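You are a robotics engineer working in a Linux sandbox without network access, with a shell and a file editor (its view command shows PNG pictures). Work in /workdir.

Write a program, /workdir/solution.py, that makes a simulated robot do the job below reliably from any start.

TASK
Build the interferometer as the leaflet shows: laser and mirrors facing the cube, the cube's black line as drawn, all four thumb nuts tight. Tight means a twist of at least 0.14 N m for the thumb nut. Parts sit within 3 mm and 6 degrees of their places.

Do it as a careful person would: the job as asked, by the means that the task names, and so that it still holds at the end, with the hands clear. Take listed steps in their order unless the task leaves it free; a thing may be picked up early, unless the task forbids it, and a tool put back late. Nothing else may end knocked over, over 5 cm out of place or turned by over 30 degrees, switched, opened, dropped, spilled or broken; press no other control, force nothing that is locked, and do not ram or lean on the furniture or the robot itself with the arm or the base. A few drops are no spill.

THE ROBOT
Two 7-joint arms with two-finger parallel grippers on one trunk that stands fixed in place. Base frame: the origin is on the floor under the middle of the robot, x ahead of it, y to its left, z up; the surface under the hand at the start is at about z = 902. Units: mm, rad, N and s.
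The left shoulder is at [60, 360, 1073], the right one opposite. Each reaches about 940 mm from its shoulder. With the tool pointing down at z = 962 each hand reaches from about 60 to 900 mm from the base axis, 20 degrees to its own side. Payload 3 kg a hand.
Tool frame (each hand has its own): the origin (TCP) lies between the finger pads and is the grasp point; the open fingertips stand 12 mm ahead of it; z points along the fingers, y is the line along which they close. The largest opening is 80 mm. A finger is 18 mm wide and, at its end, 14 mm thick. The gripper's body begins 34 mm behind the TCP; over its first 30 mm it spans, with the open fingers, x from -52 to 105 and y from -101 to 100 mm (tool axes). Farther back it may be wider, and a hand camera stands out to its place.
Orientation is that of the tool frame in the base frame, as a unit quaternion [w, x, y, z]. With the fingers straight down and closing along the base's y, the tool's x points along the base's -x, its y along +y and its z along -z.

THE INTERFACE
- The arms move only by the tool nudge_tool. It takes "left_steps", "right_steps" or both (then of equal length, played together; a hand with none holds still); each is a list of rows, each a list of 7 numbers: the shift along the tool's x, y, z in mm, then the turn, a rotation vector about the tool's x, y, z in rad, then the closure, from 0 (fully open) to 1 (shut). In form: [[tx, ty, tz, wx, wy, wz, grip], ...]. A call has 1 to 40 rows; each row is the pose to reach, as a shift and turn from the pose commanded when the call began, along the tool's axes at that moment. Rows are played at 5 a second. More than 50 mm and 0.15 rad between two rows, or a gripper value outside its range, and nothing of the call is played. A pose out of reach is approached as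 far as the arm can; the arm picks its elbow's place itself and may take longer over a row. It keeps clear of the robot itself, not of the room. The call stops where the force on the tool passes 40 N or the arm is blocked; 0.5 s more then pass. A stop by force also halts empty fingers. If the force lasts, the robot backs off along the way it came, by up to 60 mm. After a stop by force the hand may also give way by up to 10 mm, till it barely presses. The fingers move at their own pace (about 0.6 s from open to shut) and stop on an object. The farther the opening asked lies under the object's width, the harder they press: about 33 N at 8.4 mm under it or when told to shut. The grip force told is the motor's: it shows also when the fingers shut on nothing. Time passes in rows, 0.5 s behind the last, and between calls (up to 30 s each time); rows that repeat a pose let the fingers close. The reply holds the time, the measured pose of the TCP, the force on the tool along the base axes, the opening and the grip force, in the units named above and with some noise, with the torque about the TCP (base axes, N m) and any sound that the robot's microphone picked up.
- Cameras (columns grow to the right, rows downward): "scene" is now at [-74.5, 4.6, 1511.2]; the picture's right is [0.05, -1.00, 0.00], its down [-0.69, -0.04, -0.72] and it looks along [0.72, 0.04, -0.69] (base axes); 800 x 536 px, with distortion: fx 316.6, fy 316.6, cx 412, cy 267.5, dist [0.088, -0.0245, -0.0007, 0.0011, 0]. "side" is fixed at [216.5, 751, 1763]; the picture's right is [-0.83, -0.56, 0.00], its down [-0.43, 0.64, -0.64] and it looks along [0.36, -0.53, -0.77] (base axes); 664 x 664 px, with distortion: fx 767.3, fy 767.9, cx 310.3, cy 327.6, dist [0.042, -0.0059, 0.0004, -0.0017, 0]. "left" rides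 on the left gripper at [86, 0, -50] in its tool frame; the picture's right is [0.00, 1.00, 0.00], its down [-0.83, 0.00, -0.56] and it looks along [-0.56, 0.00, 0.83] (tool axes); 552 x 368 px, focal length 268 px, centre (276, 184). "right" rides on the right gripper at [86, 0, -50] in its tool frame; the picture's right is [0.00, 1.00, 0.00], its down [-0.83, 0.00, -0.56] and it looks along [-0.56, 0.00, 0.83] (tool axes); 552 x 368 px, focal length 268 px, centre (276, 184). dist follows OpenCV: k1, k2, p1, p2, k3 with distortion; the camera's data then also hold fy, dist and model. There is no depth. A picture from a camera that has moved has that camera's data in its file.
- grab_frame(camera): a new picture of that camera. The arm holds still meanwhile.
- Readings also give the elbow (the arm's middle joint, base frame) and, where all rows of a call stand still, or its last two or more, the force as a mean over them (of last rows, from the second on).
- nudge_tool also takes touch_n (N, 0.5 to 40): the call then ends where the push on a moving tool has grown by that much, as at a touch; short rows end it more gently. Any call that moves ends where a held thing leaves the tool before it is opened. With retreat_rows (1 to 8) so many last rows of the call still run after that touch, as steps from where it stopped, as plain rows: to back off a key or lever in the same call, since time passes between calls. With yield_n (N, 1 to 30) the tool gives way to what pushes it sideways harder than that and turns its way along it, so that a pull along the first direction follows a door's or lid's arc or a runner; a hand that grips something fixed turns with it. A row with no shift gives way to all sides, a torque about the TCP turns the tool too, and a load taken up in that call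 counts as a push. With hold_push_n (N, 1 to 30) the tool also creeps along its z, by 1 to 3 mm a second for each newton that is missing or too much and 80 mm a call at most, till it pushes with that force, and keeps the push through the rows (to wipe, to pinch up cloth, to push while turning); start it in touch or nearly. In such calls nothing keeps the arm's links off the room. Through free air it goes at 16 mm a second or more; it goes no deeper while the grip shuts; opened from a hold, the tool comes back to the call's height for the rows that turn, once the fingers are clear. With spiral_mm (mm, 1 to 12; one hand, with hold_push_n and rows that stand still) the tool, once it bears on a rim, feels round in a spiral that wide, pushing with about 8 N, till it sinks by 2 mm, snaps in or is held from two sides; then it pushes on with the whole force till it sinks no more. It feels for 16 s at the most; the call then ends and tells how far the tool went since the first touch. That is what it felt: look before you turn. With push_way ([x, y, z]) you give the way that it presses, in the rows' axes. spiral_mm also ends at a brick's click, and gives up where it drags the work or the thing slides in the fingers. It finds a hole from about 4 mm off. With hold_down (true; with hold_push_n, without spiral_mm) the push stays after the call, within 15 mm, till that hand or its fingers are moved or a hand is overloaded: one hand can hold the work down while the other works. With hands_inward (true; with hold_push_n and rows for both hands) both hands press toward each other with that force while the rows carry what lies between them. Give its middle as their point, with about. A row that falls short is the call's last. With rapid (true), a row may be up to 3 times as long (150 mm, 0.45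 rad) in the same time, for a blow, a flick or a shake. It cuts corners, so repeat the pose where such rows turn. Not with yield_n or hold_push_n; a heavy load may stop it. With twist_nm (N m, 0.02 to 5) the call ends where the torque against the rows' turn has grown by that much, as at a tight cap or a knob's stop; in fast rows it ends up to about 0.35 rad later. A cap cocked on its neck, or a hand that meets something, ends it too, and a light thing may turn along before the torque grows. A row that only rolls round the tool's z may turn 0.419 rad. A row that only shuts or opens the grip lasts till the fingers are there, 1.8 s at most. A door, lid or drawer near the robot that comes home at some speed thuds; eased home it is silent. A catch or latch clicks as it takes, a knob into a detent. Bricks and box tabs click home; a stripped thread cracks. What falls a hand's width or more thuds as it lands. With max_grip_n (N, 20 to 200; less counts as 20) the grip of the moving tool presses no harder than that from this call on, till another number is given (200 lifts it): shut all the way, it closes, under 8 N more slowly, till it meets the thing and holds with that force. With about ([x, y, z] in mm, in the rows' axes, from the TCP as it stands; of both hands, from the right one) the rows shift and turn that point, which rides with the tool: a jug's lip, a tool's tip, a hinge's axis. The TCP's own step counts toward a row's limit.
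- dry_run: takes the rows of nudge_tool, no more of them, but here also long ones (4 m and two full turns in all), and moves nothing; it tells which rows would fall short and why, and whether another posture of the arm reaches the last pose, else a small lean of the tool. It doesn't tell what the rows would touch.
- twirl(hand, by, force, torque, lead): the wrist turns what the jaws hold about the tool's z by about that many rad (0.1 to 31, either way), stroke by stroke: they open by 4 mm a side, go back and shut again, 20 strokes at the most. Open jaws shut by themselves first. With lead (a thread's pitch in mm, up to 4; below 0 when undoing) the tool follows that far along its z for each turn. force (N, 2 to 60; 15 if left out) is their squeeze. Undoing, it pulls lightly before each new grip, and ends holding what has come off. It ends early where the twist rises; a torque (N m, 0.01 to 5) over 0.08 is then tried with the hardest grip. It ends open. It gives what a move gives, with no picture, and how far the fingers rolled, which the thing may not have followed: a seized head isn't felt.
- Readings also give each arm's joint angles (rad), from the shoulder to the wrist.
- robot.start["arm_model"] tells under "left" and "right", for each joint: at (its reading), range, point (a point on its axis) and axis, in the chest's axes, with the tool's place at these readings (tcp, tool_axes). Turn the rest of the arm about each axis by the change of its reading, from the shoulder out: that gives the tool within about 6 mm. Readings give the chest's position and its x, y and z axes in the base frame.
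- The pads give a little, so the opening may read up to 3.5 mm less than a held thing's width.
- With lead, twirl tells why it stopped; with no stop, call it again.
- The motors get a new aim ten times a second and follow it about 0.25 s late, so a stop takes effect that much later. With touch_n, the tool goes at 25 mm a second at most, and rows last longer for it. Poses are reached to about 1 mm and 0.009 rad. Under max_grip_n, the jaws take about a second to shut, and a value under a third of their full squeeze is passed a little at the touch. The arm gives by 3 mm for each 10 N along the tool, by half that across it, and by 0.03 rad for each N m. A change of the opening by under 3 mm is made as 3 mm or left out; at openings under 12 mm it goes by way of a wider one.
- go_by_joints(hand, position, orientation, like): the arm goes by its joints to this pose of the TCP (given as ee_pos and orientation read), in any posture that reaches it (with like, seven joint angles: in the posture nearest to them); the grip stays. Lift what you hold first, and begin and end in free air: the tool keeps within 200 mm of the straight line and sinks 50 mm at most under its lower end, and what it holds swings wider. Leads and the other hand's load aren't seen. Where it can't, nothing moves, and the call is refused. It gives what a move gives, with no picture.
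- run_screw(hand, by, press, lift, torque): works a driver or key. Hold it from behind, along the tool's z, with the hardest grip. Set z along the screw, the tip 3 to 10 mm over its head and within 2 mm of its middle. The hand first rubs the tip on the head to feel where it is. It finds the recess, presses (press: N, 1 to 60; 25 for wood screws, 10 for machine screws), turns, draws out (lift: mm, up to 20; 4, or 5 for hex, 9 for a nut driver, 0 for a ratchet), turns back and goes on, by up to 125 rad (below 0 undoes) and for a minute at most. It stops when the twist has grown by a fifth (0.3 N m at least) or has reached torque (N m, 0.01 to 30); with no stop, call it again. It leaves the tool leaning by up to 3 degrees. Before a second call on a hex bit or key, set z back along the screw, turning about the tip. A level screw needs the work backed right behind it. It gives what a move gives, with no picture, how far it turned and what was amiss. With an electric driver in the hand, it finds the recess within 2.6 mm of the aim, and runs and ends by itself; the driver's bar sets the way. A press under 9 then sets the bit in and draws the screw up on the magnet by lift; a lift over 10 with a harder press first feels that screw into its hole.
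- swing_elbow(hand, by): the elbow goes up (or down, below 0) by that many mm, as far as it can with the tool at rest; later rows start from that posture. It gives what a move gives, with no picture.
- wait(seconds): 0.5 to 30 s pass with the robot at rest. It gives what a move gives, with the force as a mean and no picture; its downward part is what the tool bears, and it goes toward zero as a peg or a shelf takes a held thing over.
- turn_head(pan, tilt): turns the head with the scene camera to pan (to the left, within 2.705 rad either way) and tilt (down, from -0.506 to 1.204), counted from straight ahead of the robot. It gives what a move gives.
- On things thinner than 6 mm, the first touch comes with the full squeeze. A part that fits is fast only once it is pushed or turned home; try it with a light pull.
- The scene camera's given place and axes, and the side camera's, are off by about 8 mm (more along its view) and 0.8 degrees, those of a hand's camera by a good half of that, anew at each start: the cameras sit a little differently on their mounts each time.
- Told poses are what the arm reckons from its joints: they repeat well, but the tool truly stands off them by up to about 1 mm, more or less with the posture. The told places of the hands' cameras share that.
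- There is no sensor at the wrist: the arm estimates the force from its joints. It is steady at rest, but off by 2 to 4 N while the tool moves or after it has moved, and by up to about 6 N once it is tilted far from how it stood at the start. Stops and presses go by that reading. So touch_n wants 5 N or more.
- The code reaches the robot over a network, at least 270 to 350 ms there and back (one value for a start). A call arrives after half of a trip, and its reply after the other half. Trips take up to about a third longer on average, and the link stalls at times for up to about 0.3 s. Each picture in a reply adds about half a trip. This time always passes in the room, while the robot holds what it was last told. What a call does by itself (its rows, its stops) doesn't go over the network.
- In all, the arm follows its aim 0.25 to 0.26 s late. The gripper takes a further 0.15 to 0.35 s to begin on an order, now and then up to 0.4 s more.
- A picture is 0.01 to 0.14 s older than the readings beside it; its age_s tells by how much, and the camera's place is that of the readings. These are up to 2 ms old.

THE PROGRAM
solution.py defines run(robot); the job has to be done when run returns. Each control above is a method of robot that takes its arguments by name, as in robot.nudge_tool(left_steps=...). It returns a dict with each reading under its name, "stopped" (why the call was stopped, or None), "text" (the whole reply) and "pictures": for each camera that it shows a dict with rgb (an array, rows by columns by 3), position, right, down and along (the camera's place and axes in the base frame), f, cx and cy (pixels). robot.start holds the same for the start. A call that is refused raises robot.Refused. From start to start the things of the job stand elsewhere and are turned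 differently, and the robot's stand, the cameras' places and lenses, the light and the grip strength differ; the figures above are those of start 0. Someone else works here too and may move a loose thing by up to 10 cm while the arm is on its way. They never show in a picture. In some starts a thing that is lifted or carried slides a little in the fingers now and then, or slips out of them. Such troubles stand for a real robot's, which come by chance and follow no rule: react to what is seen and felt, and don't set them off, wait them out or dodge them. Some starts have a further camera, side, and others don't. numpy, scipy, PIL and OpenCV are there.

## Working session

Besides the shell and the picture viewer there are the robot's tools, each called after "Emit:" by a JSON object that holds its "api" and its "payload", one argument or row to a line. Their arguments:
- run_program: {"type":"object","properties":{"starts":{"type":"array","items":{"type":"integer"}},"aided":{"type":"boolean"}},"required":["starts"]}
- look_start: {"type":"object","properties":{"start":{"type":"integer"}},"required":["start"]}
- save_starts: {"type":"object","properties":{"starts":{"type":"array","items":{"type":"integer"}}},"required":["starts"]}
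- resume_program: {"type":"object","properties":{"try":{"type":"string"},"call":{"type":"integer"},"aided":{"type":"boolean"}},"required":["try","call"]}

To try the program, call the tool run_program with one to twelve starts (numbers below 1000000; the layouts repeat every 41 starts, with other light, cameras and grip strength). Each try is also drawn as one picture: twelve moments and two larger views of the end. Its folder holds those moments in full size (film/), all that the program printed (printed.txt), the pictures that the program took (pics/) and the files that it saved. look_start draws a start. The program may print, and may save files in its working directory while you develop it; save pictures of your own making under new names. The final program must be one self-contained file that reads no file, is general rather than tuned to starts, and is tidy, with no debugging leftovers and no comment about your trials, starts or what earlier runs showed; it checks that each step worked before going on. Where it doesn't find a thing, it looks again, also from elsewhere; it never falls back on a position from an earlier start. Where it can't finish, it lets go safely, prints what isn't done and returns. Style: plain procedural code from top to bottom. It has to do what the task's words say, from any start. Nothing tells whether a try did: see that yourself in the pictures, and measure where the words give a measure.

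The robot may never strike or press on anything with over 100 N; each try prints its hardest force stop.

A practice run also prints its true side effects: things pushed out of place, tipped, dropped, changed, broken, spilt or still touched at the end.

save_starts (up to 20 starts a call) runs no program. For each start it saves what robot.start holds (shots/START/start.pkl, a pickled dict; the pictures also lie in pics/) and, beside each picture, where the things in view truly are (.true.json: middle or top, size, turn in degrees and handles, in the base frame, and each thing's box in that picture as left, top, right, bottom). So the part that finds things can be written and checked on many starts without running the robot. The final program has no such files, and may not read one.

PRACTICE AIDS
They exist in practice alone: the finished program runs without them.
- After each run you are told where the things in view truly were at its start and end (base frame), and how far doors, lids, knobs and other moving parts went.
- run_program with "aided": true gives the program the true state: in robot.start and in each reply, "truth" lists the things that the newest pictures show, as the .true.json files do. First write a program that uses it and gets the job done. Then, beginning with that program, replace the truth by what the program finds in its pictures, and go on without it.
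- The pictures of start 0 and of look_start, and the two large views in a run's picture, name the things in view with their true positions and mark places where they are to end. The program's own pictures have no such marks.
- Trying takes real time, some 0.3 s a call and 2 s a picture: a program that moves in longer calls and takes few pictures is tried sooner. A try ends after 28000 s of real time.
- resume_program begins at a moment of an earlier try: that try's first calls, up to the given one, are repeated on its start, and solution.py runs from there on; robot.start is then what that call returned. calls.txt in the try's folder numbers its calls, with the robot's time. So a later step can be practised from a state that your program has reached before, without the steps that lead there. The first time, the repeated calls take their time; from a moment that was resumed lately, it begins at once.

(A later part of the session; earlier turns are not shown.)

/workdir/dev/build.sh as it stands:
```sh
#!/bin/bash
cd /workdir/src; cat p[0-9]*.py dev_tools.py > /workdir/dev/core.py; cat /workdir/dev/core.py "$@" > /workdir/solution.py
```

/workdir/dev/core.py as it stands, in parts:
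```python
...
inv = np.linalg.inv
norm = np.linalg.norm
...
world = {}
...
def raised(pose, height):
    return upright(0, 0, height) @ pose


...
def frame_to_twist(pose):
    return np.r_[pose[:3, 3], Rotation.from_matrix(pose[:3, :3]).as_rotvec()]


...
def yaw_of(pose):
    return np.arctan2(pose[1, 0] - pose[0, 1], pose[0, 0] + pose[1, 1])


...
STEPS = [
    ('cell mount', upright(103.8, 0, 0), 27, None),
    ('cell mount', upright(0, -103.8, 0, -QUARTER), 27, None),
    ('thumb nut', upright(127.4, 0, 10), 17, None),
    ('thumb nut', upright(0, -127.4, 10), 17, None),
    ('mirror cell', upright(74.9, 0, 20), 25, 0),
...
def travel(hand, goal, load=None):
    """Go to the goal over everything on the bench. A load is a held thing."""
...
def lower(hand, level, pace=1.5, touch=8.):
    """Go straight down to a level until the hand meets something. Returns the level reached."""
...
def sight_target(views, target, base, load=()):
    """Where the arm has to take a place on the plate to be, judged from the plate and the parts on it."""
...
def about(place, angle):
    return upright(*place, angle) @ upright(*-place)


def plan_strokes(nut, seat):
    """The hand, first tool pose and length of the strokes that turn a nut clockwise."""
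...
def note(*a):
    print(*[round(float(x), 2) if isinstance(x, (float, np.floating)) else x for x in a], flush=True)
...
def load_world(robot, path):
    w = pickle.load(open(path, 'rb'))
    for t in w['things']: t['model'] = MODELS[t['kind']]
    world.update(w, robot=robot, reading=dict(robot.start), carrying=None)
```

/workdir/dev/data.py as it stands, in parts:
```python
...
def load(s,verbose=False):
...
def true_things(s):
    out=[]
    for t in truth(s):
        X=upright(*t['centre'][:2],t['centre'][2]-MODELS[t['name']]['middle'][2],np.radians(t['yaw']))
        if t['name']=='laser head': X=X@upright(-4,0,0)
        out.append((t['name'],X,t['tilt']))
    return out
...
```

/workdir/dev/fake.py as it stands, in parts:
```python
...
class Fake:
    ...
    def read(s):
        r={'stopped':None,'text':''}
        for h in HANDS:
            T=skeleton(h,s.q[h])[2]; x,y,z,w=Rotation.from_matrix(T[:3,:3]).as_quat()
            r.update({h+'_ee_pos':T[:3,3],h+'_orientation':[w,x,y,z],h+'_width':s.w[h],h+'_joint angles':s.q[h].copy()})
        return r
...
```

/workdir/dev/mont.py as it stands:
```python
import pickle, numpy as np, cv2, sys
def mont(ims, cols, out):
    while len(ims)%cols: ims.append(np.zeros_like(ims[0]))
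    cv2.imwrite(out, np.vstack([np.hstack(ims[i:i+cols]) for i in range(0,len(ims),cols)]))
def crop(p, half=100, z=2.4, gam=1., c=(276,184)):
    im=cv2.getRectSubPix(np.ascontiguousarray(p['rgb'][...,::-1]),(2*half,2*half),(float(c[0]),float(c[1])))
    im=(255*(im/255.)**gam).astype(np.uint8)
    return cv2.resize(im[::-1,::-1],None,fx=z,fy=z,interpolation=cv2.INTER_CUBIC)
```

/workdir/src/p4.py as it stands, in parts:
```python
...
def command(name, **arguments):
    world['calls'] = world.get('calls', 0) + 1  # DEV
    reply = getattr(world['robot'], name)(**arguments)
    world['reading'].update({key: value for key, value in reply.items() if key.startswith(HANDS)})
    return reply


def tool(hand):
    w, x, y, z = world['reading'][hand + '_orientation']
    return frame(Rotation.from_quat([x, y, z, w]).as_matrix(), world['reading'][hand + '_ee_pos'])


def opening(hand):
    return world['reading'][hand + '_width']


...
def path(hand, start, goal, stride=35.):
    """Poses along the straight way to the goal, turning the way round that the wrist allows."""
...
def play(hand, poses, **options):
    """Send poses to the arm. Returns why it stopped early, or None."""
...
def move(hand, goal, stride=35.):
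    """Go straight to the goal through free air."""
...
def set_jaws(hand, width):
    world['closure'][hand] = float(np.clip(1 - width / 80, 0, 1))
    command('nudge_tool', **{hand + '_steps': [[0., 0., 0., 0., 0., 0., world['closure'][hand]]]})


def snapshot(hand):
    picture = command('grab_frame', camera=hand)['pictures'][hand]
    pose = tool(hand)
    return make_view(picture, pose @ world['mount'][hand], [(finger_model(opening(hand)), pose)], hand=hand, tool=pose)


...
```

```bash
cd /workdir; ls runs/017_start1/*.pkl; grep -v "^  fit\|^  held\|^[0-9]* \]" runs/017_start1/printed.txt | cut -c1-200 | head -20
cat > src/tail_exp.py <<'EOF'

import glob
def run(robot):
    load_world(robot, sorted(glob.glob('/workdir/runs/017_start1/w*_3.pkl'))[-1])
    nut = [t for t in world['things'] if t['step'] == 3][0]
    seat = world['plate'] @ STEPS[3][1]
    hand, start, length = plan_strokes(nut, seat)
    travel(hand, raised(start, 50))
    error = sight_target([snapshot(hand)], seat, None) @ inv(seat)
    start, stud = error @ start, (error @ seat)[:3, 3]
    set_jaws(hand, 32)
    play(hand, [raised(start, 45)])
    lower(hand, start[2, 3], 3.)
    log = []
    tq = lambda: world['reading'][hand + '_wrist_torque'][2]
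    def truth():
        r = command('grab_frame', camera=hand)
        t = [t for t in r['truth'] if 'nut' in str(t)]
        return t
    print(truth())
    for stroke in range(27):
        play(hand, path(hand, tool(hand), start))
        t0 = tq()
        set_jaws(hand, 0)
        t1 = tq()
        here = tool(hand)
        rows = [frame_to_twist(inv(here) @ raised(about(stud, -length * k) @ here, -k * length / 6.28)).tolist() + [1.] for k in np.linspace(0, 1, int(length / .12) + 2)[1:]]
        r = command('nudge_tool', **{hand + '_steps': rows}, max_grip_n=20. if stroke < 24 else 200.)
        t2 = tq(); g = world['reading'][hand + '_grasp_force']; F = world['reading'][hand + '_ft_force']; w = opening(hand)
        extra = r['text'].split('head pan')[-1][24:].strip()
        set_jaws(hand, 32)
        t3 = tq()
        if stroke > 15 or stroke < 3:
            tr = min(truth(), key=lambda t: norm(np.array(t.get('middle', t.get('top'))) - stud))
            note(stroke, t1 - t0, t2 - t3, g, w, F, [v for k, v in tr.items() if k in ('middle', 'top', 'turn', 'turn_deg', 'turned')], extra)
    move(hand, raised(tool(hand), 60), 15.)
EOF
dev/build.sh tail_exp.py; python -c "
import json,glob
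print(json.load(open(glob.glob('/workdir/shots/1/pics/*scene.true.json')[0]))[:1] if glob.glob('/workdir/shots/1/pics/*scene.true.json') else glob.glob('/workdir/shots/1/*'))" | cut -c1-600
```

```text
runs/017_start1/w0050_0.pkl
runs/017_start1/w0072_0.pkl
runs/017_start1/w0072_1.pkl
runs/017_start1/w0093_1.pkl
runs/017_start1/w0093_2.pkl
runs/017_start1/w0118_2.pkl
runs/017_start1/w0231_3.pkl
runs/017_start1/w0259_3.pkl
plate left 0.96 [634.7 -86.8 912.5   0.1   0.   -0.2]
plate right 0.94 [634.7 -87.1 912.3  -0.   -0.   -0.2]
rack 0.81 0.64
0 cell mount right True 0.86 48 [-28.5   0.   25. ] tilts [0. 0.]
  target 4 0.81 323.0 [-0.23  0.35 -1.04] [ 0.  0.  0. -0. -0.  0.]
  gap 0.32 [-0.4, -0.4, 1.1]
1 cell mount right True 1.19 18 [-28.7   21.39  43.97] tilts [7. 7.]
  target 9 0.97 443.0 [ 0.51  0.56 -0.64] [0. 0. 0. 0. 0. 0.]
  gap -0.31 [-0.8, -1.4, -0.5]
2 thumb nut right True 0.6 22 [-0.  0. 23.] tilts [1. 0.]
  target 14 0.94 235.0 [-0.11  0.3  -0.77] [ 0. -0. -0. -0.  0. -0.]
   lower stopped in row 16 (right hand): the force on the tool changed by as much as was asked; the commanded pose now lies on the row's line, as far along as the tool got 8.5 [0.2, -1.8, -0.5]
  gap 5.5 [0.2, -1.8, -0.5]
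  strokes right 1.7 0.05
  target 16 0.99 132.0 [-0.2   0.36 -0.79] [ 0.  0. -0. -0. -0.  0.]
stopped in row 14 (right hand): the torque grew by the amount asked; the commanded pose is now the measured one
  waits [0.16 0.16 0.16 0.16 0.16 0.16 0.16 0.16 0.17 0.15]
  torque [ 0.12  0.11  0.12  0.09  0.03  0.07  0.06  0.01 -0.02 -0.03 -0.01  0.04  0.1   0.12  0.14  0.1   0.17  0.08  0.01 -0.06 -0.03  0.01  0.01  0.06  0.09  0.2   0.12  0.1  -0.12 -0.04  0.1   0.1
  0.06 -0.01 -0.1  -0.13 -0.26 -0.25 -0.04  0.03] -0.8
12 [[-1.7  -1.7  -1.69 -1.7  -1.7  -1.69 -1.7  -1.7  -1.7  -1.7  -1.69 -1.7  -1.52]Traceback (most recent call last):
  File "<string>", line 3, in <module>
    print(json.load(open(glob.glob('/workdir/shots/1/pics/*scene.true.json')[0]))[:1] if glob.glob('/workdir/shots/1/pics/*scene.true.json') else glob.glob('/workdir/shots/1/*'))
          ~~~~~~~~~~~~~~~~~~~~~~~~~~~~~~~~~~~~~~~~~~~~~~~~~~~~~~~~~~~~~~~~~~~~~~~^^^^
KeyError: slice(None, 1, None)
```

```bash
cd /workdir; python -c "
import json,glob
d=json.load(open(glob.glob('/workdir/shots/1/pics/*scene.true.json')[0])); print(str(d)[:700])"; tail -1 runs/017_start1/calls.txt
```

```text
{'time_s': 0.0, 'things': [{'name': 'cell mount', 'centre': [348.0, -391.0, 922.0], 'size': [75.0, 48.0, 45.0], 'yaw': -115.0, 'tilt': 0, 'foot_top_z': [900.0, 945.0], 'box': [542, 294, 584, 333]}, {'name': 'cell mount', 'centre': [850.0, -517.0, 922.0], 'size': [75.0, 48.0, 45.0], 'yaw': 13.0, 'tilt': 0, 'foot_top_z': [900.0, 945.0], 'box': [515, 176, 545, 195]}, {'name': 'mirror cell', 'centre': [741.0, -359.0, 933.0], 'size': [9.0, 40.0, 54.0], 'yaw': -86.0, 'tilt': 0, 'foot_top_z': [906.0, 960.0], 'box': [485, 191, 495, 211]}, {'name': 'mirror cell', 'centre': [745.0, -414.0, 933.0], 'size': [9.0, 40.0, 54.0], 'yaw':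 -86.0, 'tilt': 0, 'foot_top_z': [906.0, 960.0], 'box': [504, 188, 515, 
323 894.6 s nudge_tool
```

```bash
cd /workdir; python - <<'EOF'
p='src/tail_exp.py'; s=open(p).read()
s=s.replace("""        t = [t for t in r['truth'] if 'nut' in str(t)]
""","""        t = r['truth']; t = t['things'] if isinstance(t, dict) else t
        t = [t for t in t if 'nut' in str(t)]
""").replace("t.get('middle', t.get('top'))","t['centre']").replace("('middle', 'top', 'turn', 'turn_deg', 'turned')","('centre', 'yaw')")
open(p,'w').write(s)
EOF
dev/build.sh tail_exp.py
```

```text
(no output)
```

Emit:
{"api": "resume_program", "payload": {
  "try": "017_start1",
  "call": 259,
  "aided": true
}}

```text
start 1: the program ran to its end; ended at 833 s after 129 calls; force stops 0; side effects: none; picture: runs/018_start1/film.png
truly, at the start (base frame, mm): cell mount middle [348.0, -391.0, 922.0], turned -115.0 degrees; cell mount middle [850.0, -517.0, 922.0], turned 13.0 degrees; mirror cell middle [741.0, -359.0, 933.0], turned -86.0 degrees; mirror cell middle [745.0, -414.0, 933.0], turned -86.0 degrees; lens cell middle [737.0, -305.0, 933.0], turned -86.0 degrees; lens holder middle [500.0, 113.0, 922.0], turned 12.0 degrees; prism table middle [677.0, 185.0, 918.0], turned 108.0 degrees; splitter cube middle [814.0, 350.0, 914.0], turned 88.0 degrees; viewing screen middle [833.0, 431.0, 934.0], turned 137.0 degrees; laser riser middle [614.0, 290.0, 917.0], turned -82.0 degrees; laser head middle [865.0, 221.0, 914.0], turned 54.0 degrees; clamp bridge middle [739.0, 281.0, 920.0], turned 37.0 degrees; thumb nut middle [471.0, -201.0, 910.0], turned 80.0 degrees; thumb nut middle [575.0, -426.0, 912.0], turned 170.0 degrees; thumb nut middle [424.0, -165.0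, 910.0], turned -9.0 degrees; thumb nut middle [741.0, -556.0, 910.0], turned -131.0 degrees
truly, at the end (base frame, mm): cell mount middle [635.0, -190.0, 934.0], turned -90.0 degrees; cell mount middle [738.0, -87.0, 934.0], turned 0.0 degrees; mirror cell middle [741.0, -359.0, 933.0], turned -86.0 degrees; mirror cell middle [745.0, -414.0, 933.0], turned -86.0 degrees; lens cell middle [737.0, -305.0, 933.0], turned -86.0 degrees; lens holder middle [500.0, 113.0, 922.0], turned 12.0 degrees; prism table middle [677.0, 185.0, 918.0], turned 108.0 degrees; splitter cube middle [814.0, 350.0, 914.0], turned 88.0 degrees; viewing screen middle [833.0, 431.0, 934.0], turned 137.0 degrees; laser riser middle [614.0, 290.0, 917.0], turned -82.0 degrees; laser head middle [865.0, 221.0, 914.0], turned 54.0 degrees; clamp bridge middle [739.0, 281.0, 920.0], turned 37.0 degrees; thumb nut middle [762.0, -87.0, 935.0], turned -175.0 degrees; thumb nut middle [635.0, -214.0, 932.0], turned 168.0 degrees; thumb nut middle [424.0, -165.0, 910.0], turned -9.0 degrees; thumb nut middle [741.0, -556.0, 910.0], turned -131.0 degrees
  target 23 1.0 119.0 [ 0.85  0.82 -0.92] [ 0.  0. -0. -0. -0.  0.]
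[{'name': 'thumb nut', 'centre': [762.0, -87.0, 935.0], 'size': [22.0, 22.0, 21.0], 'yaw': -175.0, 'tilt': 0, 'foot_top_z': [924.0, 945.0]}, {'name': 'thumb nut', 'centre': [635.0, -214.0, 938.0], 'size': [22.0, 22.0, 21.0], 'yaw': -164.0, 'tilt': 0, 'foot_top_z': [928.0, 949.0]}, {'name': 'thumb nut', 'centre': [424.0, -165.0, 910.0], 'size': [22.0, 22.0, 21.0], 'yaw': -9.0, 'tilt': 0, 'foot_top_z': [900.0, 921.0]}, {'name': 'thumb nut', 'centre': [741.0, -556.0, 910.0], 'size': [22.0, 22.0, 21.0], 'yaw': -131.0, 'tilt': 0, 'foot_top_z': [900.0, 921.0]}]
0 0.04 0.09 19.7 21.4 [-1.4, -3.1, 0.7] [[635.0, -214.0, 938.0], 98.0] 
1 0.0 -0.02 18.6 21.4 [0.0, -2.1, 0.2] [[635.0, -214.0, 938.0], 1.0] 
2 0.0 0.0 18.8 21.1 [-1.6, -4.3, 0.8] [[635.0, -214.0, 938.0], -97.0] 
16 -0.09 -0.02 19.1 21.4 [-3.4, -4.6, 0.1] [[635.0, -214.0, 934.0], -21.0] 
17 0.01 -0.03 18.4 21.4 [-2.4, -5.0, 1.1] [[635.0, -214.0, 934.0], -118.0] 
18 0.02 -0.06 19.4 21.1 [-3.6, -5.0, -0.8] [[635.0, -214.0, 933.0], 144.0] 
19 0.03 -0.01 18.8 21.1 [-0.1, -1.8, 0.4] [[635.0, -214.0, 933.0], 47.0] 
20 0.02 -0.07 18.6 21.4 [-3.0, -2.9, 1.7] [[635.0, -214.0, 933.0], -50.0] 
21 0.07 -0.03 18.1 21.4 [-1.6, -4.7, 1.7] [[635.0, -214.0, 933.0], -148.0] 
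22 0.01 0.18 18.4 21.1 [-1.5, -1.8, 0.7] [[635.0, -214.0, 932.0], 176.0] 
23 0.01 0.16 17.6 21.1 [-1.5, -2.1, -0.9] [[635.0, -214.0, 932.0], 175.0] 
24 0.05 0.01 31.2 20.7 [1.3, -1.2, -0.6] [[635.0, -214.0, 932.0], 170.0] 
25 0.01 0.01 32.2 20.7 [3.4, -1.8, 0.3] [[635.0, -214.0, 932.0], 169.0] 
26 0.02 0.06 31.9 20.7 [4.0, -2.6, 0.1] [[635.0, -214.0, 932.0], 168.0]
```

```bash
cd /workdir; cat > src/tail_exp.py <<'EOF'

import glob
def run(robot):
    load_world(robot, sorted(glob.glob('/workdir/runs/017_start1/w*_3.pkl'))[-1])
    nut = [t for t in world['things'] if t['step'] == 3][0]
    seat = world['plate'] @ STEPS[3][1]
    hand, start, length = plan_strokes(nut, seat)
    travel(hand, raised(start, 50))
    error = sight_target([snapshot(hand)], seat, None) @ inv(seat)
    start, stud = error @ start, (error @ seat)[:3, 3]
    set_jaws(hand, 32)
    play(hand, [raised(start, 45)])
    lower(hand, start[2, 3], 3.)
    tq = lambda: world['reading'][hand + '_wrist_torque'][2]
    def truth():
        t = command('grab_frame', camera=hand)['truth']
        t = t['things'] if isinstance(t, dict) else t
        t = min([t for t in t if 'nut' in str(t)], key=lambda t: norm(np.array(t['centre']) - stud))
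        return t['centre'][2], t['yaw']
    def stroke(angle, step=.14):
        world['closure'][hand] = .6
        play(hand, [tool(hand), *path(hand, tool(hand), start)])
        world['closure'][hand] = 1.
        here = tool(hand)
        return play(hand, [about(stud, -a) @ here for a in np.linspace(0, angle, int(angle / step) + 2)])
    def measure():
        t2 = tq(); y = tool(hand)
        set_jaws(hand, 32)
        return t2 - tq(), 1000 * yaw_of(inv(y) @ tool(hand))
    for a in (.1, .1, .2, .2):
        stroke(a); note('loose', a, *measure())
    for f in (15., 33.):
        play(hand, path(hand, tool(hand), start))
        r = command('twirl', hand=hand, by=.5, force=f, torque=.2); note('twirl loose', r['stopped'], r['fingers rolled'], r['strokes'])
    for k in range(22):
        s = stroke(length)
        if s: note(k, s)
        if k > 18: note(k, *measure(), truth())
    for a in (.05, .1, .15, .2, .3, .5):
        out = []
        for k in range(4):
            stroke(a, .05); out.append(measure())
        note(a, np.array(out).T.ravel(), truth())
    for f, t in ((15., .2), (33., .2), (33., .3), (60., .4), (33, 1.)):
        play(hand, path(hand, tool(hand), start))
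        r = command('twirl', hand=hand, by=.5, force=f, torque=t); note('twirl', f, t, r['stopped'], r['fingers rolled'], r['strokes'], truth())
    move(hand, raised(tool(hand), 60), 15.)
EOF
dev/build.sh tail_exp.py
```

```text
(no output)
```

Emit:
{"api": "resume_program", "payload": {
  "try": "017_start1",
  "call": 259,
  "aided": true
}}

```text
start 1: the program ran to its end; ended at 953 s after 165 calls; force stops 0; side effects: none; picture: runs/019_start1/film.png
truly, at the start (base frame, mm): cell mount middle [348.0, -391.0, 922.0], turned -115.0 degrees; cell mount middle [850.0, -517.0, 922.0], turned 13.0 degrees; mirror cell middle [741.0, -359.0, 933.0], turned -86.0 degrees; mirror cell middle [745.0, -414.0, 933.0], turned -86.0 degrees; lens cell middle [737.0, -305.0, 933.0], turned -86.0 degrees; lens holder middle [500.0, 113.0, 922.0], turned 12.0 degrees; prism table middle [677.0, 185.0, 918.0], turned 108.0 degrees; splitter cube middle [814.0, 350.0, 914.0], turned 88.0 degrees; viewing screen middle [833.0, 431.0, 934.0], turned 137.0 degrees; laser riser middle [614.0, 290.0, 917.0], turned -82.0 degrees; laser head middle [865.0, 221.0, 914.0], turned 54.0 degrees; clamp bridge middle [739.0, 281.0, 920.0], turned 37.0 degrees; thumb nut middle [471.0, -201.0, 910.0], turned 80.0 degrees; thumb nut middle [575.0, -426.0, 912.0], turned 170.0 degrees; thumb nut middle [424.0, -165.0, 910.0], turned -9.0 degrees; thumb nut middle [741.0, -556.0, 910.0], turned -131.0 degrees
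truly, at the end (base frame, mm): cell mount middle [635.0, -190.0, 934.0], turned -90.0 degrees; cell mount middle [738.0, -87.0, 934.0], turned 0.0 degrees; mirror cell middle [741.0, -359.0, 933.0], turned -86.0 degrees; mirror cell middle [745.0, -414.0, 933.0], turned -86.0 degrees; lens cell middle [737.0, -305.0, 933.0], turned -86.0 degrees; lens holder middle [500.0, 113.0, 922.0], turned 12.0 degrees; prism table middle [677.0, 185.0, 918.0], turned 108.0 degrees; splitter cube middle [814.0, 350.0, 914.0], turned 88.0 degrees; viewing screen middle [833.0, 431.0, 934.0], turned 137.0 degrees; laser riser middle [614.0, 290.0, 917.0], turned -82.0 degrees; laser head middle [865.0, 221.0, 914.0], turned 54.0 degrees; clamp bridge middle [739.0, 281.0, 920.0], turned 37.0 degrees; thumb nut middle [762.0, -87.0, 935.0], turned -175.0 degrees; thumb nut middle [635.0, -214.0, 932.0], turned 165.0 degrees; thumb nut middle [424.0, -165.0, 910.0], turned -9.0 degrees; thumb nut middle [741.0, -556.0, 910.0], turned -131.0 degrees
  target 23 1.0 113.0 [ 0.55  0.64 -1.16] [ 0.  0. -0. -0. -0.  0.]
loose 0.1 -0.04 8.94
loose 0.1 0.03 0.01
loose 0.2 -0.01 -1.77
loose 0.2 0.01 -0.0
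twirl loose None 0.51 1
twirl loose None 0.51 1
19 -0.03 -0.0 (933.0, -44.0)
20 0.14 -0.0 (933.0, -141.0)
21 0.02 2.55 (932.0, 170.0)
0.05 [ 0.09  0.11  0.13  0.05  4.46  1.84  4.46 -0.  ] (932.0, 170.0)
0.1 [ 0.07  0.05  0.11  0.06  1.82  1.82  1.82 -0.  ] (932.0, 170.0)
0.15 [0.06 0.05 0.09 0.05 0.   0.88 6.27 1.8 ] (932.0, 170.0)
0.2 [ 0.16  0.12  0.13  0.15  0.92  4.47 -0.    1.77] (932.0, 169.0)
0.3 [ 0.21  0.24  0.2   0.24 11.67 11.66 11.66  4.47] (932.0, 168.0)
0.5 [ 0.14  0.17  0.21  0.17 -0.   -0.   11.18  7.21] (932.0, 166.0)
twirl 15.0 0.2 None 0.51 2 (932.0, 165.0)
twirl 33.0 0.2 the twist at the wrist rose to the torque asked for 0.04 2 (932.0, 166.0)
twirl 33.0 0.3 the twist at the wrist rose to the torque asked for 0.28 2 (932.0, 165.0)
twirl 60.0 0.4 None 0.51 1 (932.0, 165.0)
twirl 33 1.0 None 0.51 1 (932.0, 165.0)
```

```bash
cd /workdir; ls runs/016_start0 | grep -v "^k" | head; cat dev/truth.py | head -30; ls runs/016_start0/film | head -20; ls runs/016_start0/pics | tail -4; cat dev/t12.py; cat dev/fake.py
```

```text
calls.txt
film
film.png
pics
printed.txt
solution.py
import json, numpy as np
def truth(s):
    best=[]
    for c in ('scene','side','left','right'):
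        t=json.load(open(f'/workdir/shots/{s}/pics/000_{c}.true.json'))['things']
        for x in t:
            if not any(x['name']==b['name'] and x['centre']==b['centre'] for b in best): best.append(x)
    return best
00_0s.png
01_37s.png
02_84s.png
03_152s.png
04_223s.png
05_332s.png
06_455s.png
07_629s.png
08_865s.png
09_1012s.png
10_1191s.png
11_1367s.png
762_left.json
762_left.png
772_left.json
772_left.png
from fake import *
import time
for n in map(int,sys.argv[1:]):
    r=prepare(n); t0=time.time(); out=[]
    try:
        for h in HANDS: move(h,parking(h))
        for h in HANDS:
            for (x,y),d,yaw,p in PLATE_LOOKS:
                take_turn(h); travel(h,viewpoint(h,carry(world['plate'],[x,y,0]),d,side_of(h)*yaw,p,height_maps())[1])
            for x,y in BENCH_LOOKS:
                pl=carry(world['plate'],[x,25+side_of(h)*y,0]); travel(h,viewpoint(h,pl,290,-.5*azimuth(h,pl),-.3,height_maps())[1])
    except RuntimeError as e: out.append(f'SURVEY {e}')
    j0=r.joints
    for number,(kind,place,depth,base) in enumerate(STEPS):
        for attempt in range(3):
            loose=[t for t in world['things'] if t['kind']==kind and t['step'] is None and t['pose'] is not None]
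            if not loose: out.append(f'{number} none'); break
            plan=min((plan_move(t,world['plate']@place) for t in loose),key=lambda p:p['cost'])
            h,t,H=plan['hand'],plan['thing'],plan['hold']
            if plan['cost']==np.inf: out.append(f'{number} INF'); t.update(pose=world['plate']@place,step=number); break
            tl=np.degrees([np.arccos(-(plan[k]@H)[2,2]) for k in('start','end')])
            if not plan['final'] or tl[1]>8 or plan['cost']>1.3: out.append('%d%s%s c%.1f %d/%d'%(number,h[0],'' if plan['final'] else '*',plan['cost'],*tl.round()))
            try:
                take_turn(h); set_jaws(h,80); g=plan['start']@H; travel(h,raised(g,max(60,997-g[2,3]))); set_jaws(h,plan['width']+14); move(h,g); set_jaws(h,plan['width'])
                t['held']=inv(H); move(h,raised(g,25)); travel(h,raised(plan['end'],depth*plan['final']+6)@H,t); move(h,plan['end']@H); t['pose']=plan['end']; move(h,raised(tool(h),60))
            except RuntimeError as e: out.append(f'{number} {e}'); t['pose']=plan['end']
            if plan['final']: t['step']=number; break
    print(n,PL[n],'%ds calls %d joints %d+%d bad %d'%(time.time()-t0,r.calls,j0,r.joints-j0,r.bad),out,flush=True)
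"""kinematic stand-in for planner tests"""
from data import *
import core
class Fake:
    def __init__(s,n):
        s.start=pickle.load(open(f'/workdir/shots/{n}/start.pkl','rb')); s.calls=0; s.joints=0
        s.q={h:np.array(s.start[h+'_joint angles']) for h in HANDS}; s.w={h:80. for h in HANDS}; s.bad=0
    def read(s):
        r={'stopped':None,'text':''}
        for h in HANDS:
            T=skeleton(h,s.q[h])[2]; x,y,z,w=Rotation.from_matrix(T[:3,:3]).as_quat()
            r.update({h+'_ee_pos':T[:3,3],h+'_orientation':[w,x,y,z],h+'_width':s.w[h],h+'_joint angles':s.q[h].copy()})
        return r
    def nudge_tool(s,**a):
        s.calls+=1
        for h in HANDS:
            if h+'_steps' in a:
                base=tool(h); prev=np.zeros(6)
                for row in a[h+'_steps']:
                    row=np.array(row); assert norm(row[:3]-prev[:3])<=50 and Rotation.from_matrix(turn(row[3:6])@turn(prev[3:6]).T).magnitude()<=.15; prev=row
                    s.q[h]=joints_for(h,s.q[h],base@twist_to_frame(row[:6]))[0]; s.w[h]=80*(1-row[6]); s.bad+=not arm_is_free(h,s.q[h])
        return s.read()
    def go_by_joints(s,hand,position,orientation,like):
        s.joints+=1; s.q[hand]=np.array(like); return s.read()
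def prepare(n):
    r=Fake(n); set_up(r); T=truth(n)
    world['plate']=upright(*PL[n],912); world['leaflet']=world['plate']@BEHIND_PLATE
    for k,X,tilt in true_things(n):
        m=missing(k)
        if m: m[0]['pose']=X
        if k=='lens cell': world['rack']=X@upright(55,0,-4)
    return r
G=pickle.load(open('/workdir/dev/guess.pkl','rb'))
PL={n:(585+50*round((g[0,3]-585)/50),-37+50*round((g[1,3]+37)/50)) for n,g in G.items()}
PL={n:(min(x,685),y) for n,(x,y) in PL.items()}
import os
for n in PL:
    if os.path.exists(f'/tmp/plate{n}.pkl'): PL[n]=pickle.load(open(f'/tmp/plate{n}.pkl','rb'))
```

```bash
cd /workdir; cat dev/mk.py; python dev/mk.py runs/016_start0 0.5 2 17 18 19 57; df -h /workdir | tail -1; du -sh runs
```

```text
import sys,glob,cv2,numpy as np
from mont import mont
d=glob.glob(f'/workdir/runs/{sys.argv[1]}')[0]; z=float(sys.argv[2]); cols=int(sys.argv[3]); ims=[]
for k in sys.argv[4:]:
    f=glob.glob(f'{d}/k{int(k):03d}_*')[0]; im=cv2.imread(f)
    if z<0: im=im[int(im.shape[0]*.25):, int(im.shape[1]*.22):int(im.shape[1]*.78)]
    im=cv2.resize(im,None,fx=abs(z),fy=abs(z),interpolation=cv2.INTER_AREA); cv2.putText(im,f.split('/')[-1][:-4],(5,18),0,.6,(0,255,255),2); ims.append(im)
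mont(ims,cols,'/workdir/v/a.png')
/dev/vda        252G  2.7G   79G   4% /
531M	runsTraceback (most recent call last):
  File "/workdir/dev/mk.py", line 3, in <module>
    d=glob.glob(f'/workdir/runs/{sys.argv[1]}')[0]; z=float(sys.argv[2]); cols=int(sys.argv[3]); ims=[]
      ~~~~~~~~~~~~~~~~~~~~~~~~~~~~~~~~~~~~~~~~~^^^
IndexError: list index out of range
```

View /workdir/v/a.png

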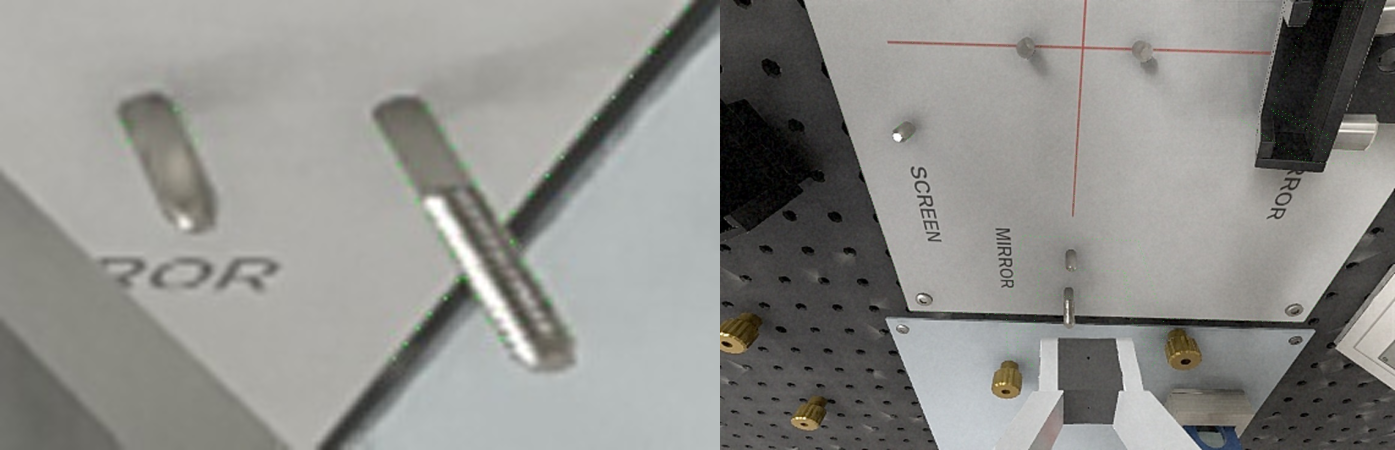

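```bash
cd /workdir; python dev/mk.py '016*' 0.55 2 17 18 19 57
```

```text
(no output)
```

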